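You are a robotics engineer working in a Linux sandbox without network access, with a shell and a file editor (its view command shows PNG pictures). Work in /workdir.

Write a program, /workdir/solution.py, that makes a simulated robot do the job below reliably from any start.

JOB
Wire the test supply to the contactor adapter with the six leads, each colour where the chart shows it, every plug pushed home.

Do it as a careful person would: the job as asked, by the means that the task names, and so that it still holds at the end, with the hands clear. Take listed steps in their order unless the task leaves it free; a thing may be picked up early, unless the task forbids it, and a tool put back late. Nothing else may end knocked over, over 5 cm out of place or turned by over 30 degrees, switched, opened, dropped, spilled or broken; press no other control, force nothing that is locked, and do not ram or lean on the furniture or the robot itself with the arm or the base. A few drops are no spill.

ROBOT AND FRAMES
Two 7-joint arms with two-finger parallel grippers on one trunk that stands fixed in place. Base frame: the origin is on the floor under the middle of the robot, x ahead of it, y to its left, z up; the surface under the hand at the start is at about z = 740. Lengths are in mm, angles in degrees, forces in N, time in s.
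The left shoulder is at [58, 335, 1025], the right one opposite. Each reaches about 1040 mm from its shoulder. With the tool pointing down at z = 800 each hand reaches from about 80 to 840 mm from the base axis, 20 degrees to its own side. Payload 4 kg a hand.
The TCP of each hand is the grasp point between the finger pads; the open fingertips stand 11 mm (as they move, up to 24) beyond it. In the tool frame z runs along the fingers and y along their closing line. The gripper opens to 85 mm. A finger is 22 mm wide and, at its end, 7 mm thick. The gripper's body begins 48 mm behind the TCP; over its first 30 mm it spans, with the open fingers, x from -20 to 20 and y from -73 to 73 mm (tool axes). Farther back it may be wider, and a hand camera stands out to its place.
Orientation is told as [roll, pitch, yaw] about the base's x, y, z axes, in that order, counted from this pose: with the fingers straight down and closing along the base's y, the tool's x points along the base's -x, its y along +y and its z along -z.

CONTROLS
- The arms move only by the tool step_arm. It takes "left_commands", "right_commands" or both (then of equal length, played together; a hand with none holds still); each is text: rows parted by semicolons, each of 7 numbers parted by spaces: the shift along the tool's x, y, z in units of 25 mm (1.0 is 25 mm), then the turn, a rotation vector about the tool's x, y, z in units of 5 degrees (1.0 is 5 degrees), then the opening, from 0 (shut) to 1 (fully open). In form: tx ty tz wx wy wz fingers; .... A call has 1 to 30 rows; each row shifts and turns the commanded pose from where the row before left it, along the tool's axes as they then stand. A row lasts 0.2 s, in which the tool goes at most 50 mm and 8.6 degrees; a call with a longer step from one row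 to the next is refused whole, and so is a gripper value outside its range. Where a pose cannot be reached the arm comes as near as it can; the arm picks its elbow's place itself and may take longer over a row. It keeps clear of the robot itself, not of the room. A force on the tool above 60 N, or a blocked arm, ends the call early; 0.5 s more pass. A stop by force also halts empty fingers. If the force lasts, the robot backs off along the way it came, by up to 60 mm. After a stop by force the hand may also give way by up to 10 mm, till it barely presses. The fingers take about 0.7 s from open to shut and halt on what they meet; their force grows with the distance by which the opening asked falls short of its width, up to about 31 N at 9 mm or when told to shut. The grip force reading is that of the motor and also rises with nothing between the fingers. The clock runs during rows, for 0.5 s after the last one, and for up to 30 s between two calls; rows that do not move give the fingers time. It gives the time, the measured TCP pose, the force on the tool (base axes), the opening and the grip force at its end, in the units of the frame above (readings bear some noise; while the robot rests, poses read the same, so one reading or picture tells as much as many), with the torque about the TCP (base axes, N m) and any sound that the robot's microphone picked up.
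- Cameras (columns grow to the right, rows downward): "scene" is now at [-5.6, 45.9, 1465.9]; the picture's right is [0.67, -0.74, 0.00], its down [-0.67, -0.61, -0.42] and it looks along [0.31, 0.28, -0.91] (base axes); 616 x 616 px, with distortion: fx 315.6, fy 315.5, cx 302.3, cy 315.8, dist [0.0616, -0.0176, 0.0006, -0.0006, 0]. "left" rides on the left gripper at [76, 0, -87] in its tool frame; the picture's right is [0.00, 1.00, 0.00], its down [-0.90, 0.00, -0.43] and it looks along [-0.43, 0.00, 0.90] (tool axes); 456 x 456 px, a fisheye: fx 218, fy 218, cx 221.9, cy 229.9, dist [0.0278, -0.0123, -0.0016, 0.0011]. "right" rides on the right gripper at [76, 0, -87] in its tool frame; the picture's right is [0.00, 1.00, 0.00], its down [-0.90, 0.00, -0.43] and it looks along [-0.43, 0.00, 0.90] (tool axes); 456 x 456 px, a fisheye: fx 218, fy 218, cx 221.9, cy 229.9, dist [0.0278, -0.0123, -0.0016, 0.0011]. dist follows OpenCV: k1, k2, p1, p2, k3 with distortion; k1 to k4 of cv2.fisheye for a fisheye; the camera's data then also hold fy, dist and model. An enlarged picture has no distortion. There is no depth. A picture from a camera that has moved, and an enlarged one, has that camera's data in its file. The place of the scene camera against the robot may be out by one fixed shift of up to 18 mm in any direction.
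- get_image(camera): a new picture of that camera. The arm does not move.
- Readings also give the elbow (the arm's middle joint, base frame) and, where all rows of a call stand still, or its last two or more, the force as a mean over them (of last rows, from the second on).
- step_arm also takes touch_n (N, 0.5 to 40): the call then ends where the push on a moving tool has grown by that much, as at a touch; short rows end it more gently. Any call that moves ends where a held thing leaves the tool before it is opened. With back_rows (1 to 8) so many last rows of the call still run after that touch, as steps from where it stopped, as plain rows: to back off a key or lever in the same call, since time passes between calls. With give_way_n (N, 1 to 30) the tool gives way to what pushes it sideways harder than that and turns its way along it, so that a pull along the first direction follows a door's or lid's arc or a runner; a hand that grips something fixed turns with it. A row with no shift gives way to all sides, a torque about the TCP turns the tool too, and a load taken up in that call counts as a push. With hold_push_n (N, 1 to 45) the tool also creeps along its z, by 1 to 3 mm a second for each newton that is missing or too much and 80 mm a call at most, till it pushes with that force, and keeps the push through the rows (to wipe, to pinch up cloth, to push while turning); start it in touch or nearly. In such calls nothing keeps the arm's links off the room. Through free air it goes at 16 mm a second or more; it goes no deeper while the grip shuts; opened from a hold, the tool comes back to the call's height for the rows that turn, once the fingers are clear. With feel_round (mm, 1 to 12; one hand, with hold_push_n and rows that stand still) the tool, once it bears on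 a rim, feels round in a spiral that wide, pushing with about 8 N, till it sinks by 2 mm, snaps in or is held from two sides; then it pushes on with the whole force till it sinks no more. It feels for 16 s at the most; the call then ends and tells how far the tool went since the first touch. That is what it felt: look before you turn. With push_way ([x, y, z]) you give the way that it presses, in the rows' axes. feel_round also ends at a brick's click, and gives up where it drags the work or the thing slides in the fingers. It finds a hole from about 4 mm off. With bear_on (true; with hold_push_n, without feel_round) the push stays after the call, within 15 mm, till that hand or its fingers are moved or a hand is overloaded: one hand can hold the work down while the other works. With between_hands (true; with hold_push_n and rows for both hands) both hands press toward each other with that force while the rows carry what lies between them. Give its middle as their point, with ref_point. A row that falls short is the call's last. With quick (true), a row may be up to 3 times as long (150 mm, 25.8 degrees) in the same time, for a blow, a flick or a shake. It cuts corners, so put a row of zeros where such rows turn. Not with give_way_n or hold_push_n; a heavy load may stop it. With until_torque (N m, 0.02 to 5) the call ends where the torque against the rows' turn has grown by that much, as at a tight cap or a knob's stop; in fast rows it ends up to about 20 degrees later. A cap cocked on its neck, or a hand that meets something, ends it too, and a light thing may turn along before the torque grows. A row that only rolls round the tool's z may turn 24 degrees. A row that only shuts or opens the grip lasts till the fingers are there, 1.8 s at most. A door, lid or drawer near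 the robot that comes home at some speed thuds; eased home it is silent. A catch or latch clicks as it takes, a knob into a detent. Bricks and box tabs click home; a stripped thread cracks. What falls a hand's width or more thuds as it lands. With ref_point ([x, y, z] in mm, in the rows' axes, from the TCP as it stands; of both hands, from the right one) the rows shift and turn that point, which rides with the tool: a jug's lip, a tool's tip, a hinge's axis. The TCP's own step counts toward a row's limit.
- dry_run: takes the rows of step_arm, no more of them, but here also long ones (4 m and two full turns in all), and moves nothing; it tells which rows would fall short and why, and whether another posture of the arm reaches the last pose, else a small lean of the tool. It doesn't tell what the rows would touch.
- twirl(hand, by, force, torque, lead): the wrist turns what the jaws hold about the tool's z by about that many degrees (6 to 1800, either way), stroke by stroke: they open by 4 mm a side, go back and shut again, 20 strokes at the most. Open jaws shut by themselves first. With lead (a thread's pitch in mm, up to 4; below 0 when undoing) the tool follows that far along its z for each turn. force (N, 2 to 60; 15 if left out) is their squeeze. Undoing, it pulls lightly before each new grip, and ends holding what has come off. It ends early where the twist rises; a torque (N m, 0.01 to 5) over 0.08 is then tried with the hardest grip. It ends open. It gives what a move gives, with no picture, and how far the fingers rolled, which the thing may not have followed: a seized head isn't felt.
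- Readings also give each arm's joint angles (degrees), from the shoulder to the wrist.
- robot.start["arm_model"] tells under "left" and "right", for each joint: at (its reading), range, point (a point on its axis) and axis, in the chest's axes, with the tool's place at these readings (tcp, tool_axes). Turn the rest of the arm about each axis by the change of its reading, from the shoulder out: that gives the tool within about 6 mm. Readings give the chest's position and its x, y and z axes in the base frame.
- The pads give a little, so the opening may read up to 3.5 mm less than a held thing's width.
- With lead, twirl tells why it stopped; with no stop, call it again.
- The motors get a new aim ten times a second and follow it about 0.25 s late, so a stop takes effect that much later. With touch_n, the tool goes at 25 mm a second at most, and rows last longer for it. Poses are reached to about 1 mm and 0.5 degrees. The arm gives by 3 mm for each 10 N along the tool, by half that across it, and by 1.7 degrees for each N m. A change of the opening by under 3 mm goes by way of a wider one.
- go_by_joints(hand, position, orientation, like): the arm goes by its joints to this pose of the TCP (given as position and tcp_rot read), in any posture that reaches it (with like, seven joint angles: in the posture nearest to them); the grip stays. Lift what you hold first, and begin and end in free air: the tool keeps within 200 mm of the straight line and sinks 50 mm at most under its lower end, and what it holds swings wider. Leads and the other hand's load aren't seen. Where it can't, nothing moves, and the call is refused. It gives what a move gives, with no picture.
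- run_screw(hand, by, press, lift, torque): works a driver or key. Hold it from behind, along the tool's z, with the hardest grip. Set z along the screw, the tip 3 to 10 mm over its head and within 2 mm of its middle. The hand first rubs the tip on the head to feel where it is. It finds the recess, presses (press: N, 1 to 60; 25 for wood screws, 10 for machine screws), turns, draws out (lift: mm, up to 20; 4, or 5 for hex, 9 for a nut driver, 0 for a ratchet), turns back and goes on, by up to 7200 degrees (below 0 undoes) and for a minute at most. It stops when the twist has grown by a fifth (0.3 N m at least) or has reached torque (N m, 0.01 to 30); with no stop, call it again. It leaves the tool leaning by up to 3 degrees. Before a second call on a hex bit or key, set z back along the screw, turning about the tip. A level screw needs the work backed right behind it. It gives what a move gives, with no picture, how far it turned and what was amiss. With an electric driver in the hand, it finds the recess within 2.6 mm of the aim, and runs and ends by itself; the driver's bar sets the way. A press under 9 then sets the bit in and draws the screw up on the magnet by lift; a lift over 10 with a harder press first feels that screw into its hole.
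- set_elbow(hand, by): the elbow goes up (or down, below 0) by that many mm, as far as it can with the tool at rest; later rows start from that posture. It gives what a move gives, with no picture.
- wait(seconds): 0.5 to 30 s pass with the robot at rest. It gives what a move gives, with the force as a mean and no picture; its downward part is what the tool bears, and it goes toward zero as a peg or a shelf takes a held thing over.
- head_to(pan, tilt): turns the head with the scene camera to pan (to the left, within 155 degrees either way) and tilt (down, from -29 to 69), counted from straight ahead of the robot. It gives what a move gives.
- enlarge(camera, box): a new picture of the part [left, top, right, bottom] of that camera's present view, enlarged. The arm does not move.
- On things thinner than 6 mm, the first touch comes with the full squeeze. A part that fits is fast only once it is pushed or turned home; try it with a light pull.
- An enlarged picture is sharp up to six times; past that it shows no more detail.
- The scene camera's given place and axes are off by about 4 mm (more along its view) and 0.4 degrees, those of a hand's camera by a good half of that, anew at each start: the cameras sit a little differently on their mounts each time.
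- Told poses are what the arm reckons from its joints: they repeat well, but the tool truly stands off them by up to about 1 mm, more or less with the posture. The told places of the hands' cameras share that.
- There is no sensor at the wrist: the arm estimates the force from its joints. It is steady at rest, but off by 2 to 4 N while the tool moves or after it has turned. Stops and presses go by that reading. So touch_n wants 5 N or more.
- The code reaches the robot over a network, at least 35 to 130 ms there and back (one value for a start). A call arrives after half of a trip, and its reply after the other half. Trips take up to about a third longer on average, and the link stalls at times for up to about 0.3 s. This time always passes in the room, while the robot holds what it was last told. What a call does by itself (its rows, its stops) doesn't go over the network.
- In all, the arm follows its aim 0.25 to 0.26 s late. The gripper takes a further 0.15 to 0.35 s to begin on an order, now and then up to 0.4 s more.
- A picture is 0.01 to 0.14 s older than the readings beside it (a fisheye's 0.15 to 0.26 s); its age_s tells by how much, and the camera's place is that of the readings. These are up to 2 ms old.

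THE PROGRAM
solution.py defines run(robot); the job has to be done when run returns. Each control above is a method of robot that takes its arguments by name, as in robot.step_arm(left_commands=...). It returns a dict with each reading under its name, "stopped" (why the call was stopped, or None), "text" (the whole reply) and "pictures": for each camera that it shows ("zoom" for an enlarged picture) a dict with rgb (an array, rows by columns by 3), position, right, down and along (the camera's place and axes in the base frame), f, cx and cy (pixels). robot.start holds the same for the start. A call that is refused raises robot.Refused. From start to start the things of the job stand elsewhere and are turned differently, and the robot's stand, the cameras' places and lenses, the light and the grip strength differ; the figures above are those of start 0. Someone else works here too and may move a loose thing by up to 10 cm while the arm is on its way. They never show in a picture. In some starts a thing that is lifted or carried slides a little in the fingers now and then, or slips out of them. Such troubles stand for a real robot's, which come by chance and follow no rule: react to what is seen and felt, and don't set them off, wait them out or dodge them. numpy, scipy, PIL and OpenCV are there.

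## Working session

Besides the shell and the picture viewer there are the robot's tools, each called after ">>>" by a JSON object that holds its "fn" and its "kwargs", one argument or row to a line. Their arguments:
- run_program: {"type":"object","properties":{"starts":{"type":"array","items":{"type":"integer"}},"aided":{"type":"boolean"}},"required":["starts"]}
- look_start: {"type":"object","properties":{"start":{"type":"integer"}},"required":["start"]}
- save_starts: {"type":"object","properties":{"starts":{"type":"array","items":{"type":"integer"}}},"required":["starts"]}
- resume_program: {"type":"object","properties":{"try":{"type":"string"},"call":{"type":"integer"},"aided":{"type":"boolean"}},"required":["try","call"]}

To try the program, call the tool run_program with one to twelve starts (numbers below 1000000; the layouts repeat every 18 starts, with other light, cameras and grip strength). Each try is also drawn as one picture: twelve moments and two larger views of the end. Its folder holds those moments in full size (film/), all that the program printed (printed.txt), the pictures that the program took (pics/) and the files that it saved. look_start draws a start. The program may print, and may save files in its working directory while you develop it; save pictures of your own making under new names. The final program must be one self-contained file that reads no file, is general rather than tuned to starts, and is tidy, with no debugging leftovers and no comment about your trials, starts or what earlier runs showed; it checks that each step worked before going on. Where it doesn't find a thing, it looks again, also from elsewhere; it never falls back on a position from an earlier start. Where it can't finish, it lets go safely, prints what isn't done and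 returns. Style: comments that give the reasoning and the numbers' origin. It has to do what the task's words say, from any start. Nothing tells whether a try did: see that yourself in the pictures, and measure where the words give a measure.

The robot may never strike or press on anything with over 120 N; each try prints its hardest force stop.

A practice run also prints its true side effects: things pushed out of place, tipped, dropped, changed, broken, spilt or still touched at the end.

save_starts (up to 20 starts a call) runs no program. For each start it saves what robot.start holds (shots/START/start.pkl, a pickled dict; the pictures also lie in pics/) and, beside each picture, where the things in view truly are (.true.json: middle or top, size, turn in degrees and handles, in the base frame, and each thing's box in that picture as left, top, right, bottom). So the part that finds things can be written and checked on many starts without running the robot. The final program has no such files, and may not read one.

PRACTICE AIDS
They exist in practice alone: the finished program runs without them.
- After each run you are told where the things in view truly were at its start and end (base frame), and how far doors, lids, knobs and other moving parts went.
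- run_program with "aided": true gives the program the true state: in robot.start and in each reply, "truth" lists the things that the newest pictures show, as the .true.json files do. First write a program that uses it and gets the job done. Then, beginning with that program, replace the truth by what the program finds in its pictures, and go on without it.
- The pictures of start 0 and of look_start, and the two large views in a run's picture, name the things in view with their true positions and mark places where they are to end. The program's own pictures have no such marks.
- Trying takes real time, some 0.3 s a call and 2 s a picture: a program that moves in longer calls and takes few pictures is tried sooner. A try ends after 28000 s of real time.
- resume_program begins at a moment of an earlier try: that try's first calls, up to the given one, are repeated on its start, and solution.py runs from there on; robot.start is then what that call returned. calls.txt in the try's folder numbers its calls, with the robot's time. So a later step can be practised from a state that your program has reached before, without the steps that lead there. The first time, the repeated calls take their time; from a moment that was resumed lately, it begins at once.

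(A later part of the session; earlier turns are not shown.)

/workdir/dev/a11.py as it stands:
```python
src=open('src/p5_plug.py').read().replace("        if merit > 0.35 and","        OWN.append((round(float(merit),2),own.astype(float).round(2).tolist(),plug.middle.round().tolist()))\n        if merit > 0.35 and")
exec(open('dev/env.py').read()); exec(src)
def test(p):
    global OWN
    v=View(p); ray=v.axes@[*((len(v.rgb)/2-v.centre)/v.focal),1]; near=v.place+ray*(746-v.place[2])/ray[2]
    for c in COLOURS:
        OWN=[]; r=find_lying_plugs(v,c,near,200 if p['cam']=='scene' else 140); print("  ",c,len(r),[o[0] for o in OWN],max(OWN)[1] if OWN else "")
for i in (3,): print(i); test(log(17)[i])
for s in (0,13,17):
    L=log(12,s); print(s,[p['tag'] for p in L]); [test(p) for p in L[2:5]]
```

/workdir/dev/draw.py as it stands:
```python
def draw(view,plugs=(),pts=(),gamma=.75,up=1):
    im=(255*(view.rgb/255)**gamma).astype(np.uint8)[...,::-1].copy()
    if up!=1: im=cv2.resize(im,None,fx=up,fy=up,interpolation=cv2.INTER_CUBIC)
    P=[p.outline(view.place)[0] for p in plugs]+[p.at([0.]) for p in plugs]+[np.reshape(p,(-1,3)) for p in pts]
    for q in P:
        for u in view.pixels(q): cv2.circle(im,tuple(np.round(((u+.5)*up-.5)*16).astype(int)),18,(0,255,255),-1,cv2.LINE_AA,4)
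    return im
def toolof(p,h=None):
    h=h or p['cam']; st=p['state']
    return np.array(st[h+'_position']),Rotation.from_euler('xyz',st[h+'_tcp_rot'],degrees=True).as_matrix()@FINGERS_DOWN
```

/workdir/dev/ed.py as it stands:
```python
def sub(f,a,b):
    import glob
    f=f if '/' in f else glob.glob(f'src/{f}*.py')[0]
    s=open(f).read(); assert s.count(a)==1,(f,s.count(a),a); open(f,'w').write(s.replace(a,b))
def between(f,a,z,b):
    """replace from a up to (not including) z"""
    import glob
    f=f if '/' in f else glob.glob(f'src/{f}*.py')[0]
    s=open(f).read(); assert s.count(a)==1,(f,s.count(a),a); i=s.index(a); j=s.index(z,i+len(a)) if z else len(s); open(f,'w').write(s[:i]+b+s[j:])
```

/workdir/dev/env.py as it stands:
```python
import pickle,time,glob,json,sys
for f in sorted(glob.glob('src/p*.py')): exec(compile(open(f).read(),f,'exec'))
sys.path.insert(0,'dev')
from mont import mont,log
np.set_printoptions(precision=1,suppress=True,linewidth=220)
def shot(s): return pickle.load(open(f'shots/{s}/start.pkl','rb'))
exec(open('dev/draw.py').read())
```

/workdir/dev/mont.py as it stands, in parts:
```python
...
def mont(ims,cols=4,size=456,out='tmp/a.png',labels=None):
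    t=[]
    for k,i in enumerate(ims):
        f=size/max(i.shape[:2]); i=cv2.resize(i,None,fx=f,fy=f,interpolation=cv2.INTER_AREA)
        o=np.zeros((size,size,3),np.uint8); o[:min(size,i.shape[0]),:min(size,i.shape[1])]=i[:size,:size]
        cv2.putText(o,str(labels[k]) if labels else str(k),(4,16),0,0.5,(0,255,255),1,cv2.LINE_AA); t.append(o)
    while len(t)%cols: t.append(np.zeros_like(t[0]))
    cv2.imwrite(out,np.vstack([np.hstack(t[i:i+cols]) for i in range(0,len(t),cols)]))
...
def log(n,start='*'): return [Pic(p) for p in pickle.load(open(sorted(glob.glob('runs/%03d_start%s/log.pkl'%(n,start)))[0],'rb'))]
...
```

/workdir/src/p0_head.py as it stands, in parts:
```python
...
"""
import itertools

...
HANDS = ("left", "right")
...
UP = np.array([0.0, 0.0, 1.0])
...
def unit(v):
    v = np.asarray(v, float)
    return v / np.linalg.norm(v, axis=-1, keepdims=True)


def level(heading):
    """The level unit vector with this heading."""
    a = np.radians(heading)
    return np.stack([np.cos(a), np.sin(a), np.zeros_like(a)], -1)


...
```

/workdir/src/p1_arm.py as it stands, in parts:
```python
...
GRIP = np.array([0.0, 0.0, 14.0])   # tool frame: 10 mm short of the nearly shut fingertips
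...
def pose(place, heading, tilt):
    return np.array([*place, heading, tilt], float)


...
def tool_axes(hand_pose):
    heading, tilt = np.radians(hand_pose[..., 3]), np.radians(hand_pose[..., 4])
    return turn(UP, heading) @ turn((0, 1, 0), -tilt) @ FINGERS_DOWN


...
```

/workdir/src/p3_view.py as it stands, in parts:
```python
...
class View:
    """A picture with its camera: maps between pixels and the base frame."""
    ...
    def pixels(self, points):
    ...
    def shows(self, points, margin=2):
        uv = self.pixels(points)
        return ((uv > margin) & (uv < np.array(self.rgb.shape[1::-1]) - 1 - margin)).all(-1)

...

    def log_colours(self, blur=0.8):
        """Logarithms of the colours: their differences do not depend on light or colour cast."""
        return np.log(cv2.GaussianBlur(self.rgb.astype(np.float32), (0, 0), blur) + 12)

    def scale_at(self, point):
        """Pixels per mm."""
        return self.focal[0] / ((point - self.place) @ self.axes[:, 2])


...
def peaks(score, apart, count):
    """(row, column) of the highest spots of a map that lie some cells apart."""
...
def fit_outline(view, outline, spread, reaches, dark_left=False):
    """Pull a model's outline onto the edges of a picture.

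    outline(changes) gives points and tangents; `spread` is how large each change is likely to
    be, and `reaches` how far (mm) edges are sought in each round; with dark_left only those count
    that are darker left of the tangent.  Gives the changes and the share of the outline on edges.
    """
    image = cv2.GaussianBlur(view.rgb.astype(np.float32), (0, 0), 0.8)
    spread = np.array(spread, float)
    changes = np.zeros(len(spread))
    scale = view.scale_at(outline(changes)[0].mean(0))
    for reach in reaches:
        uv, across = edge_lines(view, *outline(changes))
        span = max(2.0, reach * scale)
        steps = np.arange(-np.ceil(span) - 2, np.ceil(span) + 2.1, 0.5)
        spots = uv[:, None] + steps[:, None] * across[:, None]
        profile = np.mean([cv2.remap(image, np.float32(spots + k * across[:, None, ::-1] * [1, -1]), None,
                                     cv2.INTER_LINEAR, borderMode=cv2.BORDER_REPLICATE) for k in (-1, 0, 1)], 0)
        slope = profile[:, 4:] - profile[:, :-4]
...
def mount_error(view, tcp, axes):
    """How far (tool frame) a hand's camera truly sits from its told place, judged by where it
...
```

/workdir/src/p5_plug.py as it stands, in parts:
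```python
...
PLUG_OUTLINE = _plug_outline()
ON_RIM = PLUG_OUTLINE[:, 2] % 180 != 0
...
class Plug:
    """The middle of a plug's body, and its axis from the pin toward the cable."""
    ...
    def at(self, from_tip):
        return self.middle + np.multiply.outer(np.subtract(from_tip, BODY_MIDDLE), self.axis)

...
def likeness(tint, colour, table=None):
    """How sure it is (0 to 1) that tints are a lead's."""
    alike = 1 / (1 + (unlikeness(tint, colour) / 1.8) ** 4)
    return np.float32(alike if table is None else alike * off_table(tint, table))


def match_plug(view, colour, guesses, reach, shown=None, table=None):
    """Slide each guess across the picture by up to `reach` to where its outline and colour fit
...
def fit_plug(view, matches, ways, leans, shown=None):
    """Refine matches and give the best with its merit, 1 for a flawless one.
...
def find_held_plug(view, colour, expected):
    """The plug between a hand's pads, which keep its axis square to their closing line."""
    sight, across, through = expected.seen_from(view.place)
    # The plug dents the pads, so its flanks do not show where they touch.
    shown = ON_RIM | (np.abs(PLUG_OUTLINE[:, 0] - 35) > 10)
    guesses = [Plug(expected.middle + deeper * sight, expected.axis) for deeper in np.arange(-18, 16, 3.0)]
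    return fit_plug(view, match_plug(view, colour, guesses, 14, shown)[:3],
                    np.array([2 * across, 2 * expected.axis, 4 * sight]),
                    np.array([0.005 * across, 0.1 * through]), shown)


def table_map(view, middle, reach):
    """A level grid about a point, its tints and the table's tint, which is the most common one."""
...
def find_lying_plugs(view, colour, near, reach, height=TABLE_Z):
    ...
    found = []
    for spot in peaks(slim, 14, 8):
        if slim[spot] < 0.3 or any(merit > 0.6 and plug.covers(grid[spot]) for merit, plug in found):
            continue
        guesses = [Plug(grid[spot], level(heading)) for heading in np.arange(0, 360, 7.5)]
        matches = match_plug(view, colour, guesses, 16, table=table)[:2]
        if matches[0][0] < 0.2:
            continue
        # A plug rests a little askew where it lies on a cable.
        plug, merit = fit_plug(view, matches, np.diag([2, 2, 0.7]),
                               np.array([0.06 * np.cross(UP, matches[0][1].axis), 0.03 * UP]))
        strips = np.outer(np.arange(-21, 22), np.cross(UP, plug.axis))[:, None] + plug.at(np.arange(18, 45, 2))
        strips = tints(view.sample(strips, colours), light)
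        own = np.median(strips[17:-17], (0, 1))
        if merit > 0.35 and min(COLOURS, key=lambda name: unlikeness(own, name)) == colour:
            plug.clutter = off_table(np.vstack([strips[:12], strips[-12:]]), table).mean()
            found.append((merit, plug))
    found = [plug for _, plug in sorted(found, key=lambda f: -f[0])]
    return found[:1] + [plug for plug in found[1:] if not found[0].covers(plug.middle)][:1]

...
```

```bash
cd /workdir; sed -n 12,125p runs/018_start2/trace.txt | sed 's/ q\[[^]]*\]//g; s/step_ //; s/find_//; s/_plug//' | grep -v enlar | cut -c1-190; python3 dev/mont.py 18 "range(4,len(L)-7)" 7 270
```

```text
#8 [46|27.3] reach<travel | r [416.0,-248.4,892.2] [0,112] F[-0.9,1.7,1.4] w23.2
      lyings black [ 405.4 -248.9  750. ] hd 112 cl 0.00; [ 445.8 -233.2  751.2] hd 112 cl 0.01
#10 [51|29.4] reach<travel | r [405.2,-249.6,815.0] [0,112] F[-0.7,2.0,0.5] w23.2
      lyings black [ 403.6 -246.6  742.4] hd 112 cl 0.00; [ 445.1 -227.1  740.4] hd 112 cl 0.02
#12 [54|31.2] pick_up<wire | r [404.2,-246.1,777.5] [0,112] F[1.0,1.9,1.9] w23.2
#13 [56|32.6] pick_up<wire | r [404.1,-246.5,763.8] [0,112] F[-0.5,-0.1,5.8] w23.2
#14 [60|34.3] set_fingers<grip | r [404.0,-246.5,764.1] [0,112] F[-1.8,-0.7,7.6] w12.4
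#15 [64|35.9] nudge<pick_up | r [404.0,-245.8,871.9] [0,112] F[-1.5,-0.2,-1.2] w12.4
#16 [90|45.4] go_by by_joints<reach | r [382.7,-225.1,1037.8] [-30,-23] F[-0.3,-2.2,-2.8] w12.4
#17 [103|49.6] nudge<pick_up | r [382.6,-225.2,1127.4] [-30,-23] F[1.2,-1.0,-4.1] w12.4
#18 [115|53.6] pick_up<wire | r [544.4,-21.2,1128.5] [-30,-23] F[0.5,-1.7,-3.3] w12.4
#19 [120|55.0] set_fingers<catch_free | l [419.9,330.1,1183.7] [0,179] F[-1.8,-0.2,-2.7] w55.2
#20 [135|59.7] reach<travel | l [606.4,-12.7,857.8] [-40,-73] F[-1.4,0.7,-3.4] w55.2
      hanging black [608.7 -58.2 804. ] ax [ 0.05 -0.08  1.  ] merit 0.62 vs expected [-9.2 -5.7  1. ]
#22 [141|61.6] catch<catch_free | l [606.1,-50.3,823.0] [-40,-73] F[-1.6,1.4,-3.3] w55.2
      hanging black [610.5 -57.  803.8] ax [0.02 0.02 1.  ] merit 0.57 vs expected [ 1.4  2.  -0.1]
#24 [146|63.5] set_fingers<grip | l [606.2,-50.1,823.3] [-40,-73] F[-2.1,1.7,-3.6] w13.2
      held black [609.  -56.6 803.9] ax [-0.01  0.03  1.  ] merit 0.50 vs expected [0.2 2.2 0.3]
#26 [154|65.8] carry<take_anew | l [645.6,55.7,974.1] [-22,-73] F[-0.8,0.3,-3.4] w13.2 | r [516.2,-79.5,973.7] [-22,-23] F[1.5,-1.4,-0.9] w12.4
#27 [161|67.6] carry<take_anew | l [595.3,17.3,1111.0] [-18,-73] F[-0.6,0.3,-3.2] w13.2 | r [596.6,-43.5,822.1] [-40,-23] F[1.1,-2.4,-0.4] w12.4
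#28 [164|68.9] set_fingers<let_go | r [596.6,-43.3,822.2] [-40,-23] F[0.9,-2.4,0.1] w36.0
      hanging black [600.5 -35.1 807.3] ax [0.01 0.18 0.98] merit 0.46 vs expected [-17.3  17.4   4.3]
#30 [171|70.7] catch<take_anew | r [593.2,-30.4,826.4] [-40,-23] F[1.6,-4.1,-0.6] w36.0
      hanging black [594.6 -23.3 806. ] ax [0.01 0.15 0.99] merit 0.45 vs expected [-6.1 10.2 -1.1]
#32 [176|72.5] catch<take_anew | r [588.8,-24.0,826.6] [-40,-23] F[2.4,-3.3,0.0] w36.0
      hanging black [595.3 -23.9 805.9] ax [0.02 0.16 0.99] merit 0.52 vs expected [-2.4  3.9 -0.7]
#34 [180|74.2] catch<take_anew | r [588.9,-22.2,825.6] [-40,-22] F[2.5,-2.9,-3.3] w36.0
      hanging black [596.2 -24.  805.6] ax [0.04 0.15 0.99] merit 0.54 vs expected [-0.7  2.  -0.7]
#36 [186|75.8] set_fingers<grip | r [589.0,-22.2,825.7] [-40,-22] F[2.6,-3.2,-3.2] w13.2
      held black [594.6 -24.5 805. ] ax [-0.05  0.02  1.  ] merit 0.47 vs expected [-2.7  1.3 -1. ]
#38 [195|77.9] carry<carry_over | l [645.6,55.5,974.5] [-22,-73] F[-2.0,1.4,-0.8] w12.8 | r [516.3,-78.3,976.1] [-22,-23] F[1.9,-0.3,-2.6] w13.2
#39 [204|80.6] carry<carry_over | l [750.9,-44.2,962.2] [-29,-63] F[-2.2,-0.7,-0.9] w12.8 | r [614.9,-202.6,964.9] [-15,-69] F[1.5,-0.8,0.0] w13.2
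      fit_panel [ 634.7 -188.7  784.2] hd -45.2 rings 6.0 moved [-10.7  -2.7  -0.8]
#41 [213|82.4] connect<wire | r [619.5,-227.2,870.8] [-40,-69] F[1.6,-2.3,1.1] w13.2
      held black [ 621.6 -234.1  850.1] ax [-0.02  0.05  1.  ] merit 0.52 vs expected [-0.1 -1.2  0. ]
      fit_panel [ 636.  -190.7  783.7] hd -45.2 rings 0.9 moved [ 1.3 -2.1 -0.5]
#43 [220|84.1] line_up<plug_in | r [620.1,-228.2,839.9] [-40,-69] F[2.1,-1.8,1.6] w13.2
      held black [ 622.5 -235.4  819.1] ax [-0.01  0.01  1.  ] merit 0.58 vs expected [ 0.1 -0.4 -0.1]
      fit_panel [ 635.3 -188.9  785.5] hd -45.7 rings 1.9 moved [ 0.7 -0.2  1.3]
#45 [224|85.3] line_up<plug_in | r [620.3,-228.2,841.5] [-40,-69] F[2.4,-2.9,0.5] w13.2
#46 [228|86.6] nudge<press | r [619.9,-228.2,833.0] [-40,-69] F[0.4,-1.6,4.3] w13.2
#47 [230|87.4] nudge<press | r [619.8,-228.3,833.0] [-40,-69] F[0.9,-2.4,1.1] w13.2
#48 [235|89.1] nudge<press | r [619.9,-228.0,823.2] [-41,-70] F[-3.2,-3.2,17.9] w13.2 !! heard: snap
#49 [239|89.9] nudge<press | r [620.0,-228.2,823.3] [-40,-69] F[2.4,-2.3,2.2] w13.2
#50 [242|91.2] set_fingers<let_go | r [620.0,-228.2,823.2] [-40,-69] F[2.3,-2.5,0.2] w22.8
#51 [245|92.4] nudge<plug_in | r [610.2,-201.2,858.4] [-40,-69] F[1.5,-0.8,-0.3] w22.8
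#52 [248|93.5] withdraw<rest | r [600.8,-178.8,923.7] [-40,-69] F[1.2,-2.9,-1.6] w22.8
#53 [267|99.6] reach<rest | r [336.4,-568.7,1183.8] [0,140] F[0.2,-1.3,-0.4] w22.8
      fit_panel [742.2 -74.  784.3] hd -41.4 rings 6.0 moved [-9.1 -5.  -0.7]
#55 [275|101.2] connect<wire | l [754.8,-82.6,870.2] [-40,-53] F[-0.3,2.0,-2.6] w12.8
      held black [758.6 -85.8 851.3] ax [-0.03  0.03  1.  ] merit 0.44 vs expected [-1.1  1.9  0.5]
      fit_panel [742.4 -72.7 784.9] hd -41.4 rings 1.7 moved [0.2 1.3 0.6]
#57 [281|102.8] line_up<plug_in | l [755.5,-86.3,837.7] [-40,-53] F[0.0,0.8,-1.6] w12.8
      held black [759.9 -90.7 819.2] ax [ 0.02 -0.05  1.  ] merit 0.55 vs expected [ 0.6 -1.2  0.4]
      fit_panel [742.  -74.1 784.5] hd -41.5 rings 2.9 moved [-0.2 -0.1  0.2]
#59 [287|104.0] line_up<plug_in | l [757.6,-88.5,838.0] [-40,-53] F[-0.1,0.6,-2.1] w12.8
      held black [762.1 -92.7 819.4] ax [ 0.06 -0.09  0.99] merit 0.48 vs expected [ 0.1  0.2 -0. ]
      fit_panel [742.3 -73.5 784.7] hd -41.5 rings 2.9 moved [0.3 0.6 0.2]
#61 [292|105.3] line_up<plug_in | l [755.5,-84.2,837.9] [-46,-53] F[0.1,0.9,-3.1] w12.8
      held black [761.5 -91.3 819.1] ax [-0.08  0.1   0.99] merit 0.51 vs expected [ 0.5 -1.3 -1. ]
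      fit_panel [742.1 -74.  784.5] hd -41.5 rings 2.8 moved [-0.2 -0.5 -0.2]
#63 [297|106.6] line_up<plug_in | l [755.8,-86.4,839.1] [-39,-54] F[-0.7,0.2,-2.1] w12.8
#64 [301|107.7] nudge<press | l [756.7,-87.5,831.4] [-39,-54] F[0.9,0.3,-1.2] w12.8
#65 [304|108.6] nudge<press | l [756.6,-87.4,831.3] [-40,-54] F[2.8,-1.2,-3.2] w12.8
#66 [311|110.2] nudge<press | l [756.7,-87.1,819.6] [-40,-54] F[-2.0,0.1,5.7] w12.8 !! heard: snap
#67 [313|111.0] nudge<press | l [756.8,-87.2,819.6] [-39,-54] F[2.2,-1.4,-3.3] w12.8
#68 [318|112.7] set_fingers<let_go | l [756.7,-87.2,819.4] [-40,-54] F[-1.7,0.5,-2.9] w23.2
#69 [320|113.9] nudge<plug_in | l [738.9,-62.3,855.1] [-39,-54] F[0.1,0.6,-1.9] w23.2
#70 [321|115.0] withdraw<rest | l [724.0,-44.2,920.8] [-39,-54] F[-1.3,2.2,-3.6] w23.2
#71 [328|120.3] reach<rest | l [417.6,331.0,1181.9] [0,179] F[-1.7,-0.1,-1.6] w23.2
===== grey
      lyings grey [683.4 109.4 739.9] hd 156 cl 0.05 off [14.3  5.6 -6.1]; [672.1 107.6 752.8] hd 157 cl 0.05 off [3.  3.8 6.7]
#73 [336|125.1] reach<travel | l [672.2,107.7,902.3] [0,157] F[-2.5,0.3,-0.7] w23.2
      lyings grey 
>>> grey lead: the grey plug is not where it was seen
#75 [342|127.4] withdraw<rest | l [671.6,107.9,971.7] [0,157] F[-2.1,0.1,-2.2] w23.2
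#76 [347|130.7] reach<rest | l [417.8,330.5,1182.3] [0,179] F[-2.2,0.2,-1.8] w23.2
      lyings grey [683.6 109.6 739.5] hd 156 cl 0.06 off [14.4  5.8 -6.5]; [654.9  67.3 752.7] hd 157 cl 0.04 off [2.8 3.5 6.7]
#78 [356|135.9] reach<travel | l [654.8,67.3,902.0] [0,157] F[-1.8,1.7,-1.7] w23.2
      lyings grey [668.6 105.4 741.3] hd 155 cl 0.02 off [-0.6  1.6 -4.7]
#80 [363|138.6] reach<travel | l [669.1,105.8,805.4] [0,155] F[-2.5,0.0,-1.2] w23.2
      lyings grey 
>>> grey lead: the grey plug is not where it was seen
#82 [367|140.4] withdraw<rest | l [667.8,105.7,875.8] [0,155] F[-1.9,0.2,-2.0] w23.2
#83 [371|143.9] reach<rest | l [418.5,330.9,1182.5] [0,179] F[-0.9,0.9,-2.2] w23.2
      lyings grey [683.1 109.5 740.2] hd 156 cl 0.06 off [13.9  5.7 -5.8]; [672.2 107.7 752.7] hd 157 cl 0.06 off [3.  3.9 6.7]
#85 [380|148.7] reach<travel | l [671.8,107.9,902.2] [0,157] F[-2.2,-0.1,-1.5] w23.2
      lyings grey 
>>> grey lead: the grey plug is not where it was seen
```

View /workdir/tmp/a.png

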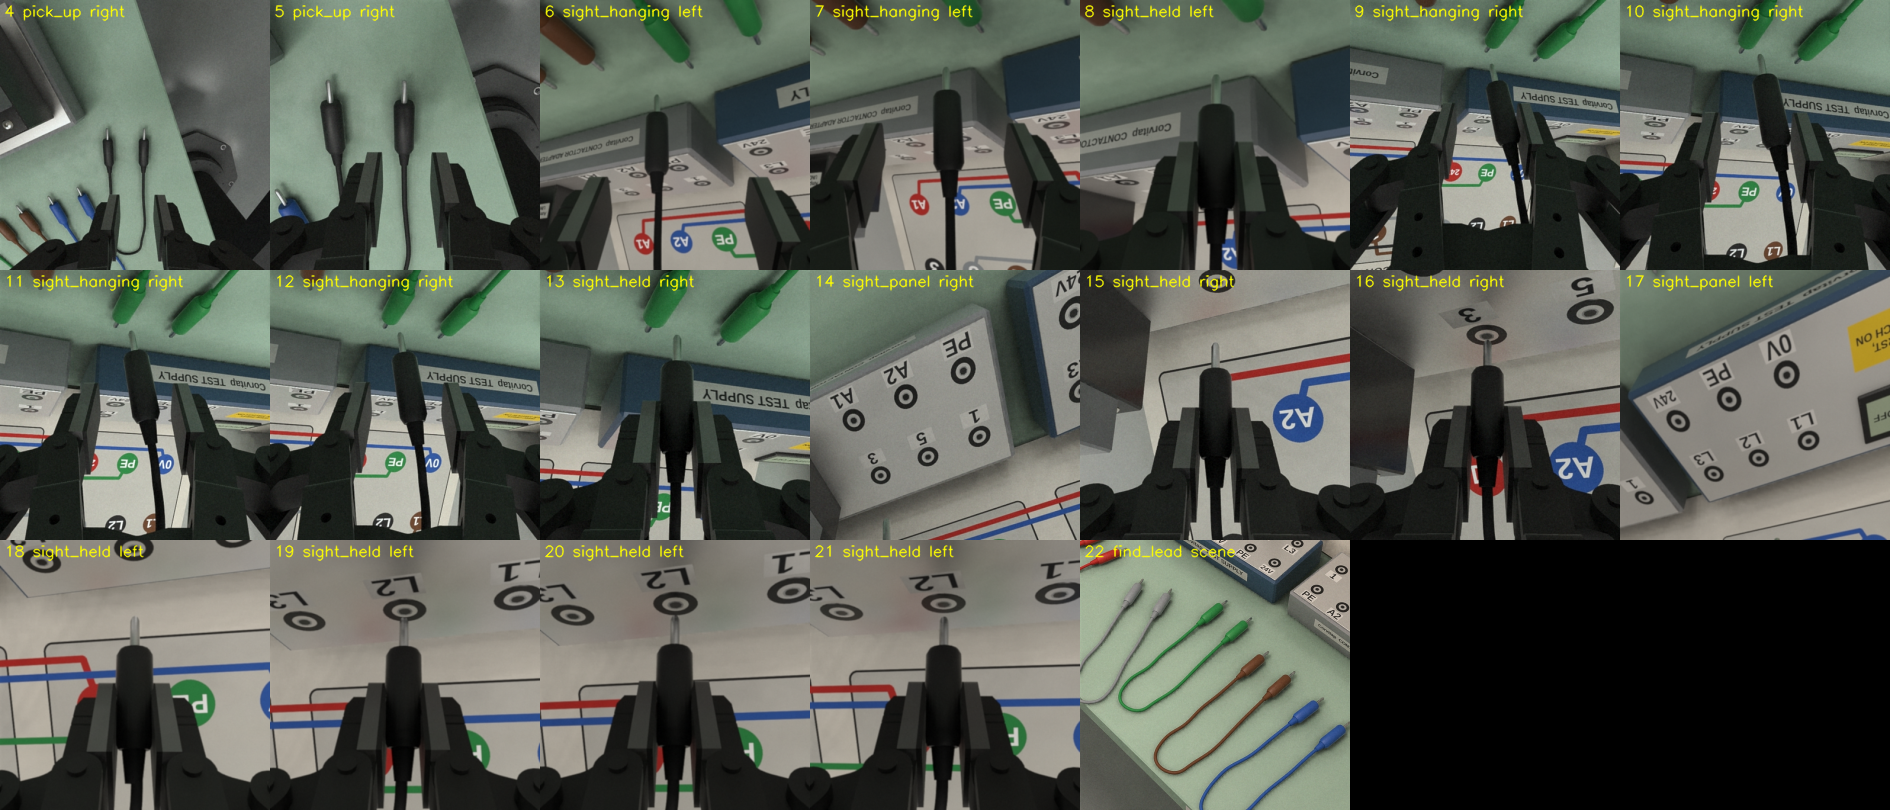

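```bash
cd /workdir && python3 - <<'EOF'
exec(open('dev/ed.py').read())
sub('p5','''        # A plug rests a little askew where it lies on a cable.
        plug, merit = fit_plug(view, matches, np.diag([2, 2, 0.7]),
                               np.array([0.06 * np.cross(UP, matches[0][1].axis), 0.03 * UP]))
''','''        plug, merit = fit_plug(view, matches, 2 * np.eye(3)[:2], 0.06 * np.cross([UP], matches[0][1].axis))
''')
EOF
cat dev/draw.py; cat > dev/a12.py <<'EOF'
exec(open('dev/env.py').read())
np.set_printoptions(precision=2)
L=log(18); ims=[]; colour='grey'
for i in (22,23,25,26):
    v=View(L[i]); near=np.array([669,104,746.5]); reach=75 if i==26 else 140
    grid,tint,table=table_map(v,near,reach); print(i,table,v.scale_at(near),tint[reach,reach])
    thick=cv2.blur(likeness(tint,colour,table)*v.shows(grid,8),(9,9)); slim=thick-cv2.blur(thick,(41,41))
    for spot in peaks(slim,14,4):
        g=[Plug(grid[spot],level(h)) for h in np.arange(0,360,7.5)]; m=match_plug(v,colour,g,16,table=table)[:2]
        print('  ',grid[spot],slim[spot],tint[spot],m[0][0],fit_plug(v, m, 2 * np.eye(3)[:2], 0.06 * np.cross([UP], m[0][1].axis))[1])
    ims+=[v.rgb[...,::-1].copy(),cv2.cvtColor((thick*255).astype(np.uint8),8)]
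mont(ims[::2]+ims[1::2],4,380)
EOF
python3 dev/a12.py
```

```text
def draw(view,plugs=(),pts=(),gamma=.75,up=1):
    im=(255*(view.rgb/255)**gamma).astype(np.uint8)[...,::-1].copy()
    if up!=1: im=cv2.resize(im,None,fx=up,fy=up,interpolation=cv2.INTER_CUBIC)
    P=[p.outline(view.place)[0] for p in plugs]+[p.at([0.]) for p in plugs]+[np.reshape(p,(-1,3)) for p in pts]
    for q in P:
        for u in view.pixels(q): cv2.circle(im,tuple(np.round(((u+.5)*up-.5)*16).astype(int)),18,(0,255,255),-1,cv2.LINE_AA,4)
    return im
def toolof(p,h=None):
    h=h or p['cam']; st=p['state']
    return np.array(st[h+'_position']),Rotation.from_euler('xyz',st[h+'_tcp_rot'],degrees=True).as_matrix()@FINGERS_DOWN
22 [-0.09 -0.15 -0.04] 1.6691031706494506 [-0.08 -0.11 -0.94]
   [674.   63.  746.5] 0.7358809 [ 0.01 -0.02 -0.19] 0.6289819 0.47238728
   [693.  103.  746.5] 0.73455304 [ 0.01 -0.02 -0.2 ] 0.57429355 0.4917009
   [648.   74.  746.5] 0.6860566 [ 0.02 -0.01 -0.21] 0.6073418 0.48606285
   [664.  115.  746.5] 0.67218673 [ 0.   -0.03 -0.22] 0.5851493 0.50835687
23 [-0.11 -0.12 -0.05] 1.3531107874320025 [-0.01  0.   -0.14]
   [682.   98.  746.5] 0.7199323 [-0.01 -0.   -0.24] 0.61256355 0.29313695
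   [657.  109.  746.5] 0.7061203 [-0.01  0.01 -0.12] 0.6371853 0.32860705
   [663.   57.  746.5] 0.7059258 [-0.02  0.   -0.34] 0.5732141 0.23409148
   [640.   67.  746.5] 0.70297885 [-0.02  0.   -0.2 ] 0.60840696 0.23405546
25 [-0.11 -0.12 -0.06] 1.3422959917602946 [-0.01  0.01 -0.13]
   [664.   58.  746.5] 0.7228341 [-0.02  0.   -0.24] 0.5977071 0.2203189
   [682.   99.  746.5] 0.71905476 [-0.02  0.   -0.17] 0.5895361 0.3769404
   [640.   68.  746.5] 0.71083474 [-0.02  0.   -0.14] 0.6424879 0.22309695
   [657.  110.  746.5] 0.7012582 [-0.01  0.01 -0.12] 0.6103408 0.40180638
26 [-0.11 -0.12 -0.05] 2.9334518881039573 [-0.01 -0.   -0.38]
   [679.   98.  746.5] 0.70931923 [-0.01 -0.   -0.34] 0.61831915 0.17762887
   [636.   66.  746.5] 0.692359 [-0.01 -0.   -0.22] 0.6017018 0.24883841
   [659.   56.  746.5] 0.6886337 [-0.02 -0.   -0.41] 0.6194192 0.2690625
   [655.  109.  746.5] 0.6803596 [-0.01  0.   -0.18] 0.58821976 0.20637572
```

View /workdir/tmp/a.png

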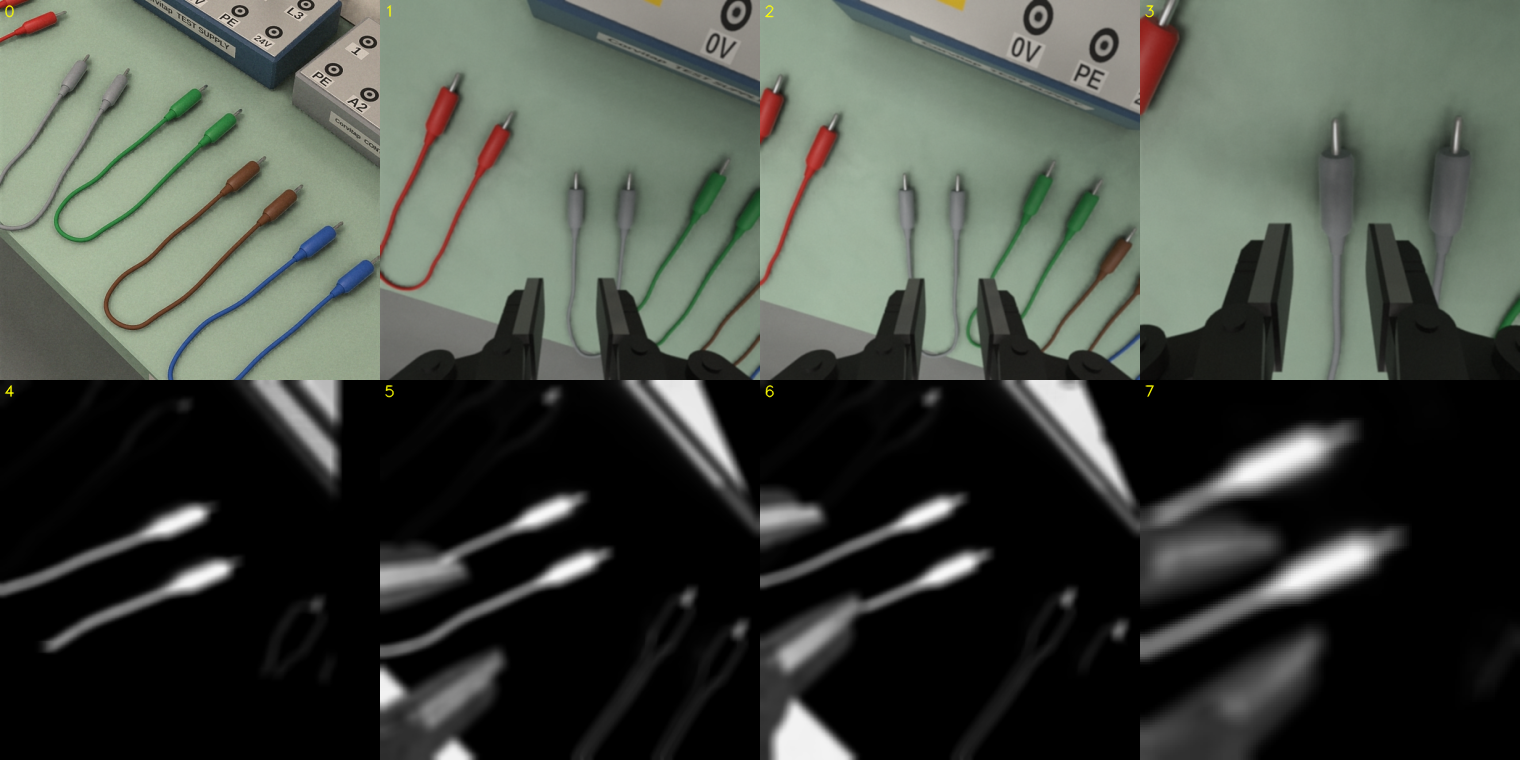

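```bash
cd /workdir && cat dev/a8.py; python3 dev/a8.py | tail -22; python3 - <<'EOF'
exec(open('dev/ed.py').read())
sub('p3','''    image = cv2.GaussianBlur(view.rgb.astype(np.float32), (0, 0), 0.8)
''','''    image = cv2.GaussianBlur(view.rgb.astype(np.float32), (0, 0), 0.8)
    if not dark_left:        # a grey plug differs from the table in little but hue, so hue counts threefold
        image += 2 * cv2.GaussianBlur(image - image.mean(2, keepdims=True), (0, 0), 0.8)
''')
EOF
python3 dev/a8.py | tail -22; python3 dev/a12.py | awk '{print $NF}' | tr '\n' ' '; python3 dev/a11.py | grep -v " 0 \[\]" | grep -v ", -\?[0-9.]*\] *$" ; python3 dev/a11.py | awk '$2>0' | cut -d']' -f1
```

```text
exec(open('dev/env.py').read())
np.set_printoptions(precision=2)
ims=[]
off={'right':np.array([.8,-.85,4.3]),'left':np.array([-1.7,1.5,-2.1])}
for n,idx,true in ((9,(1,4),(0,-4)),(13,(6,7,8),(0,0,0)),(14,(5,6),(7,7)),(15,(5,),(-1,))):
    L=log(n)
    for i,tl in zip(idx,true):
        p=L[i]; v=View(p); tcp,ax=toolof(p); v.place=v.place-ax@off[p['cam']]
        t=min([t for t in p['truth'] if t['name']=='brown plug'],key=lambda t:np.linalg.norm(np.array(t['centre'])-tcp)); c=np.array(t['centre'])
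        fwd=unit(np.cross(ax[:,1],UP))
        R=[]
        for l0 in (-.15,0,.15):
            pl,sc=find_held_plug(v,'brown',Plug(tcp+ax@GRIP-8*UP,UP+l0*fwd)); R.append(f'{np.degrees(pl.axis@fwd):5.1f} {sc:.2f} {(pl.at(29)-c)@fwd:4.1f}')
            if l0==0: ims.append(draw(v,[pl],up=3)[400:,450:920])
        print(n,i,tl,R)
cv2.imwrite('tmp/a.png',np.hstack(ims[2:6]))
9 1 0 [' -3.7 0.55  0.0', ' -3.6 0.56  0.1', ' -3.5 0.57  0.2']
9 4 -4 [' -4.1 0.54 -0.0', ' -3.5 0.55  0.0', ' -3.1 0.55  0.0']
13 6 0 ['-14.9 0.26  4.7', ' -0.9 0.53 -0.2', ' -3.7 0.53 -0.2']
13 7 0 ['-12.1 0.30  6.1', '  0.1 0.41  7.6', '  0.3 0.41  7.8']
13 8 0 [' -3.3 0.57  0.3', '  0.3 0.57  0.4', '  3.8 0.58  0.3']
14 5 7 ['  3.1 0.55  0.3', '  3.1 0.56  0.3', '  3.3 0.56  0.4']
14 6 7 ['  2.4 0.55 -0.1', '  6.2 0.59 -0.3', '  6.3 0.59 -0.3']
15 5 -1 ['  2.0 0.27 31.1', '  2.8 0.27 18.0', ' 10.3 0.31 21.9']
9 1 0 [' -3.6 0.57  0.1', ' -3.6 0.58  0.1', ' -3.4 0.58  0.2']
9 4 -4 [' -4.1 0.54 -0.0', ' -3.9 0.55  0.0', ' -2.3 0.56  0.0']
13 6 0 ['-11.2 0.24 17.2', ' -0.8 0.54 -0.1', ' -3.6 0.54 -0.2']
13 7 0 ['-16.4 0.31  2.5', '  0.2 0.34  7.7', '  1.5 0.34 10.3']
13 8 0 [' -3.3 0.57  0.3', '  0.3 0.57  0.5', '  0.4 0.57  0.5']
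14 5 7 ['  3.1 0.55  0.2', '  3.1 0.56  0.2', '  3.2 0.57  0.3']
14 6 7 ['  2.4 0.55 -0.1', '  6.2 0.59 -0.3', '  6.3 0.59 -0.3']
15 5 -1 ['  2.2 0.28 31.3', ' -4.2 0.25 18.5', ' 11.4 0.30 23.3']
-0.94] 0.59102094 0.5617295 0.5968104 0.590813 -0.14] 0.29197207 0.41061094 0.25737345 0.32010263 -0.13] 0.23852603 0.43109295 0.38462898 0.47653735 -0.38] 0.23236515 0.2671668 0.3316868 0.25646868 3
0 ['run', 'run', 'run', 'run', 'run', 'run']
13 ['run', 'run', 'run', 'run', 'run', 'run']
17 ['run', 'run', 'run', 'run', 'run', 'run']
   blue 2 [0.75, 0.73, 0.07, 0.15, 0.15, 0.15
   brown 2 [0.71, 0.68, 0.2, 0.09, 0.17, 0.18
   black 2 [0.67, 0.67, 0.13, 0.14
0 ['run', 'run', 'run', 'run', 'run', 'run'
   blue 1 [0.28, 0.23, 0.36, 0.35, 0.19, 0.23, 0.22
   red 2 [0.77, 0.75, 0.13, 0.13
   green 1 [0.66, 0.19, 0.21, 0.21, 0.19, 0.21
   grey 2 [0.51, 0.56, 0.31, 0.07, 0.58, 0.15, 0.55, 0.31
   green 2 [0.7, 0.62, 0.15, 0.21
   blue 1 [0.62, 0.12, 0.17, 0.15, 0.12
   brown 2 [0.71, 0.71, 0.13, 0.17
   grey 2 [0.55, 0.18, 0.56, 0.26, 0.53, 0.19
13 ['run', 'run', 'run', 'run', 'run', 'run'
   red 2 [0.71, 0.74, 0.14, 0.13
   grey 2 [0.55, 0.55, 0.5, 0.46, 0.24, 0.24
   green 2 [0.75, 0.76, 0.16, 0.14
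   blue 2 [0.77, 0.78, 0.23, 0.15, 0.15
   brown 2 [0.76, 0.73
   grey 1 [0.54, 0.49, 0.16, 0.2, 0.27, 0.15, 0.12
17 ['run', 'run', 'run', 'run', 'run', 'run'
   red 2 [0.72, 0.75, 0.07, 0.19, 0.15, 0.18
   grey 2 [0.59, 0.6, 0.61, 0.62, 0.31, 0.22, 0.21, 0.2
   red 1 [0.12, 0.76, 0.32, 0.78
   green 2 [0.62, 0.66, 0.15, 0.18, 0.15
   blue 2 [0.39, 0.78, 0.38, 0.13, 0.15, 0.39, 0.12
   brown 2 [0.74, 0.7, 0.27, 0.32, 0.2
   grey 2 [0.61, 0.61, 0.22, 0.24
```

```bash
cd /workdir && cat > dev/a13.py <<'EOF'
exec(open('dev/env.py').read())
np.set_printoptions(precision=2)
def crop(v,pl,r=40,size=520):
    u=v.pixels(pl.middle); k=size/(2*r*v.scale_at(pl.middle)); im=draw(v,[pl],up=k); return cv2.getRectSubPix(im,(size//2,size),tuple(u*k))
L=log(18); ims=[]; colour='grey'
for i in (23,26):
    v=View(L[i]); near=np.array([669,104,746.5]); grid,tint,table=table_map(v,near,75)
    g=[Plug(near,level(h)) for h in np.arange(0,360,7.5)]; m=match_plug(v,colour,g,16,table=table)[:2]
    pl,me=fit_plug(v, m, 2 * np.eye(3)[:2], 0.06 * np.cross([UP], m[0][1].axis)); ims.append(crop(v,pl))
off={'right':np.array([.8,-.85,4.3]),'left':np.array([-1.7,1.5,-2.1])}
for n,i in ((13,7),(15,5),(13,8)):
    p=log(n)[i]; v=View(p); tcp,ax=toolof(p); v.place=v.place-ax@off[p['cam']]
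    pl,sc=find_held_plug(v,'brown',Plug(tcp+ax@GRIP-8*UP,UP)); ims.append(crop(v,pl)); print(p['tag'],p['state'][p['cam']+'_gripper_width'],sc)
for i in (20,21):
    p=L[i]; v=View(p); tcp,ax=toolof(p); st=shot(2); v.place+=ax@mount_error(View(st['pictures']['left']),*toolof({'state':st},'left'))
    pl,sc=find_held_plug(v,'black',Plug(tcp+ax@GRIP-8*UP,UP)); ims.append(crop(v,pl)); print(pl.axis,sc)
cv2.imwrite('tmp/a.png',np.hstack(ims))
EOF
python3 dev/a13.py
```

```text
run 13.7 0.33665195
run 12.5 0.24662565
run 13.7 0.57471466
[ 0.06 -0.09  0.99] 0.48735213
[-0.08  0.1   0.99] 0.5116344
```

View /workdir/tmp/a.png

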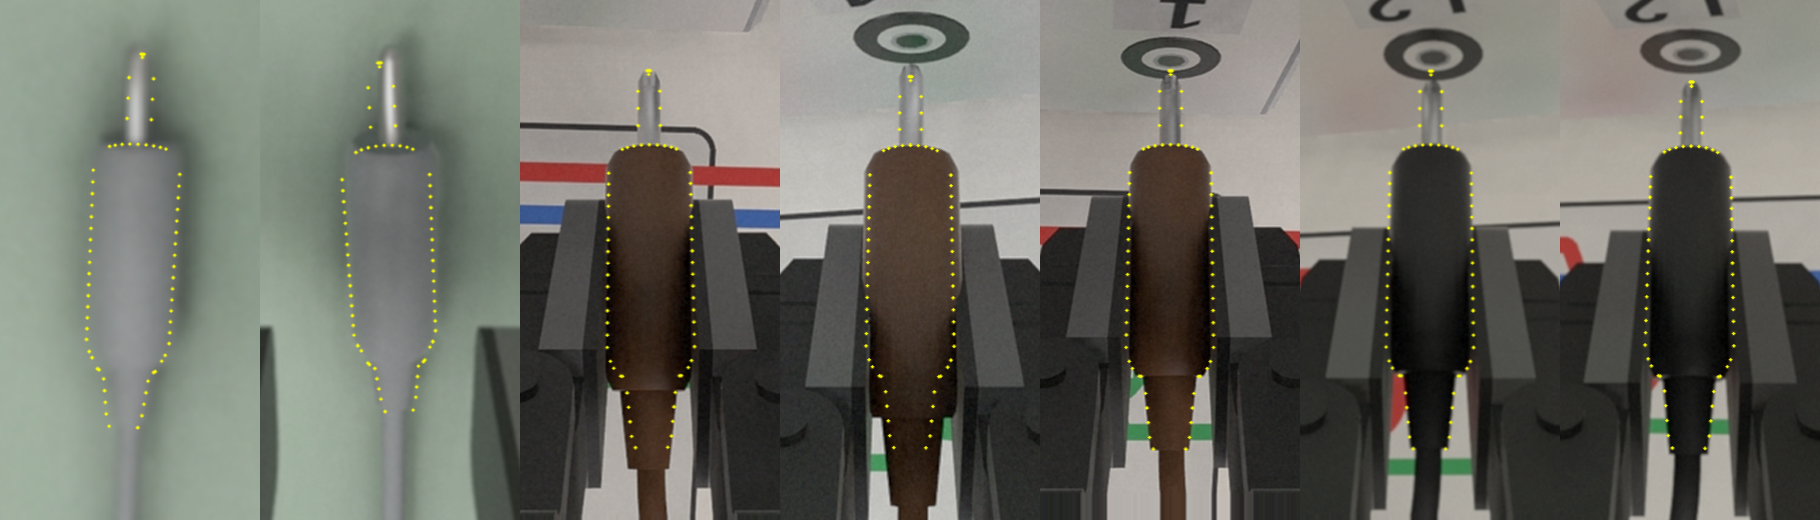

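```bash
cd /workdir && python3 - <<'EOF'
exec(open('dev/ed.py').read())
sub('p3','''    image = cv2.GaussianBlur(view.rgb.astype(np.float32), (0, 0), 0.8)
    if not dark_left:        # a grey plug differs from the table in little but hue, so hue counts threefold
        image += 2 * cv2.GaussianBlur(image - image.mean(2, keepdims=True), (0, 0), 0.8)
''','''    image = view.smooth if dark_left else view.vivid
''')
sub('p3','''    def log_colours(''','''    @functools.cached_property
    def smooth(self):
        return cv2.GaussianBlur(self.rgb.astype(np.float32), (0, 0), 0.8)

    @functools.cached_property
    def vivid(self):
        """The picture with its hues made stronger: a grey plug differs from the table in little else."""
        return self.smooth + 3 * cv2.GaussianBlur(self.smooth - self.smooth.mean(2, keepdims=True), (0, 0), 0.6)

    def log_colours(''')
sub('p0','import itertools','import functools\nimport itertools')
sub('p5','''    shown = ON_RIM | (np.abs(PLUG_OUTLINE[:, 0] - 35) > 10)
''','''    shown = (ON_RIM | (np.abs(PLUG_OUTLINE[:, 0] - 35) > 10)) & (PLUG_OUTLINE[:, 0] > TIPCUT)
''')
sub('p5','match_plug(view, colour, guesses, 14, shown)[:3]','match_plug(view, colour, guesses, 14, shown)')
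sub('p5','np.arange(-18, 16, 3.0)','np.arange(-21, 16, 3.0)')
sub('p5','0.1 * through','LEANP * through')
EOF
cat >> dev/draw.py <<'EOF'
def hview(p,start):
    v=View(p); h=p['cam']
    if h in HANDS: st=shot(start); v.place+=toolof(p)[1]@mount_error(View(st['pictures'][h]),*toolof({'state':st},h))
    return v
def crop(v,pl,r=40,size=520):
    u=v.pixels(pl.middle); k=size/(2*r*v.scale_at(pl.middle)); im=draw(v,[pl],up=k); return cv2.getRectSubPix(im,(size//2,size),tuple(u*k))
EOF
cat > dev/a8.py <<'EOF'
exec(open('dev/env.py').read())
S=[]
for n,st,col,idx,true in ((9,14,'brown',(1,4),(0,-4)),(13,14,'brown',(6,7,8),(0,0,0)),(14,14,'brown',(5,6),(7,7)),(15,14,'brown',(5,),(-1,)),(18,2,'black',(8,18,19,20,21,13,15,16),[0]*8)):
    L=log(n)
    for i,tl in zip(idx,true): S.append((n,i,tl,col,L[i],hview(L[i],st)))
for n,i,tl,col,p,v in S:
    tcp,ax=toolof(p); T=[np.array(t['centre']) for t in p['truth'] if t['name']==col+' plug']
    a40=tool_axes(pose((0,0,0),0,40)); up=ax@(UP@a40) if not T else UP
    c=min(T,key=lambda t:np.linalg.norm(t-tcp)) if T else tcp+ax@GRIP-11*up
    fwd=unit(np.cross(ax[:,1],up)); R=[]
    for TIPCUT,LEANP in ((-1,.1),(1,.1),(1,.03)):
        r=[find_held_plug(v,col,Plug(tcp+ax@GRIP-8*up,up+l0*fwd)) for l0 in (-.1,0,.1)]
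        R.append(' '.join(f'{np.degrees(pl.axis@fwd):4.0f}' for pl,_ in r)+f' m{r[1][1]:.2f} d'+' '.join(f'{(pl.at(29)-c)@fwd:4.1f}' for pl,_ in r))
    print(f'{n:2} {i:2} {tl:2}',' |'.join(R))
EOF
time python3 dev/a8.py
```

```text
 9  1  0   -4   -4   -4 m0.58 d-0.9 -0.8 -0.8 |  -6   -5   -0 m0.57 d-1.2 -1.1 -0.7 |  -6   -0    2 m0.57 d-1.2 -0.7 -0.8
 9  4 -4   -3   -1   -0 m0.58 d 0.2  0.2  0.1 |  -4   -4    3 m0.61 d 0.2  0.2  0.1 |  -5   -2    4 m0.63 d 0.2  0.2  0.0
13  6  0   -1   -1   -1 m0.55 d-1.0 -1.0 -1.0 |  -6   -4   -1 m0.55 d-1.4 -1.2 -1.0 |  -6   -1    2 m0.55 d-1.3 -1.0 -1.1
13  7  0   -4   -3   -3 m0.55 d-0.8 -0.8 -0.7 |  -6   -4   -3 m0.55 d-1.1 -0.8 -0.8 |  -6   -0    3 m0.54 d-1.1 -0.7 -0.8
13  8  0   -3    4    4 m0.58 d-0.6 -0.6 -0.6 |  -7   -5   -0 m0.59 d-1.0 -0.7 -0.5 |  -6   -1    3 m0.58 d-0.9 -0.4 -0.6
14  5  7    3    3    3 m0.56 d 0.5  0.5  0.5 |   5    5    5 m0.58 d 0.5  0.8  0.5 |  -3    3    6 m0.55 d 0.8  0.5  0.5
14  6  7    6    6    6 m0.59 d-0.1 -0.1 -0.1 |   5   -1    5 m0.59 d 0.1  0.5  0.1 |  -5   -0    5 m0.59 d 0.3  0.4  0.1
15  5 -1   -2   -2   -2 m0.55 d 0.4  0.4  0.4 |  -6   -1   -1 m0.55 d 0.3  0.4  0.4 |  -6   -0    1 m0.55 d 0.3  0.4  0.4
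18  8  0   -2   -2   -2 m0.50 d-3.0 -3.0 -3.0 |  -1    0    1 m0.50 d-2.8 -2.7 -2.7 |  -4    0    4 m0.50 d-3.4 -2.7 -1.3
18 18  0   -2   -2   -2 m0.45 d-4.2 -4.2 -3.9 |   0    1    2 m0.47 d-3.9 -3.8 -3.7 |  -3    1    4 m0.47 d-4.5 -3.9 -3.6
18 19  0   -1    3    3 m0.56 d-3.4 -3.1 -3.0 |   1    1    2 m0.56 d-3.2 -3.2 -3.1 |  -4    1    4 m0.56 d-3.9 -3.2 -3.0
18 20  0   -1   -1   -1 m0.54 d-3.6 -3.6 -3.4 |   0    1    3 m0.56 d-3.5 -3.4 -3.2 |  -3    1    4 m0.56 d-4.0 -3.4 -3.2
18 21  0   -1   -1   -2 m0.50 d-1.8 -1.8 -3.6 |  -0    1    2 m0.51 d-3.4 -3.3 -3.2 |  -4    1    4 m0.51 d-4.0 -3.3 -3.1
18 13  0   -3   -3   -3 m0.52 d-2.9 -2.8 -2.8 |  -4   -4   -2 m0.51 d-3.1 -3.0 -2.5 |  -6   -1    4 m0.51 d-3.7 -2.3 -1.6
18 15  0   -3   -3   -3 m0.53 d-1.8 -1.7 -1.6 |  -4   -1   -0 m0.54 d-2.0 -1.3 -1.1 |  -6   -0    4 m0.54 d-2.7 -1.1 -0.5
18 16  0   -1   -0   -0 m0.60 d-1.7 -1.7 -1.6 |  -1    1    1 m0.59 d-1.8 -1.4 -1.3 |  -5   -0    4 m0.59 d-2.8 -1.5 -1.0
real	0m12.988s
user	0m12.849s
sys	0m0.255s
```

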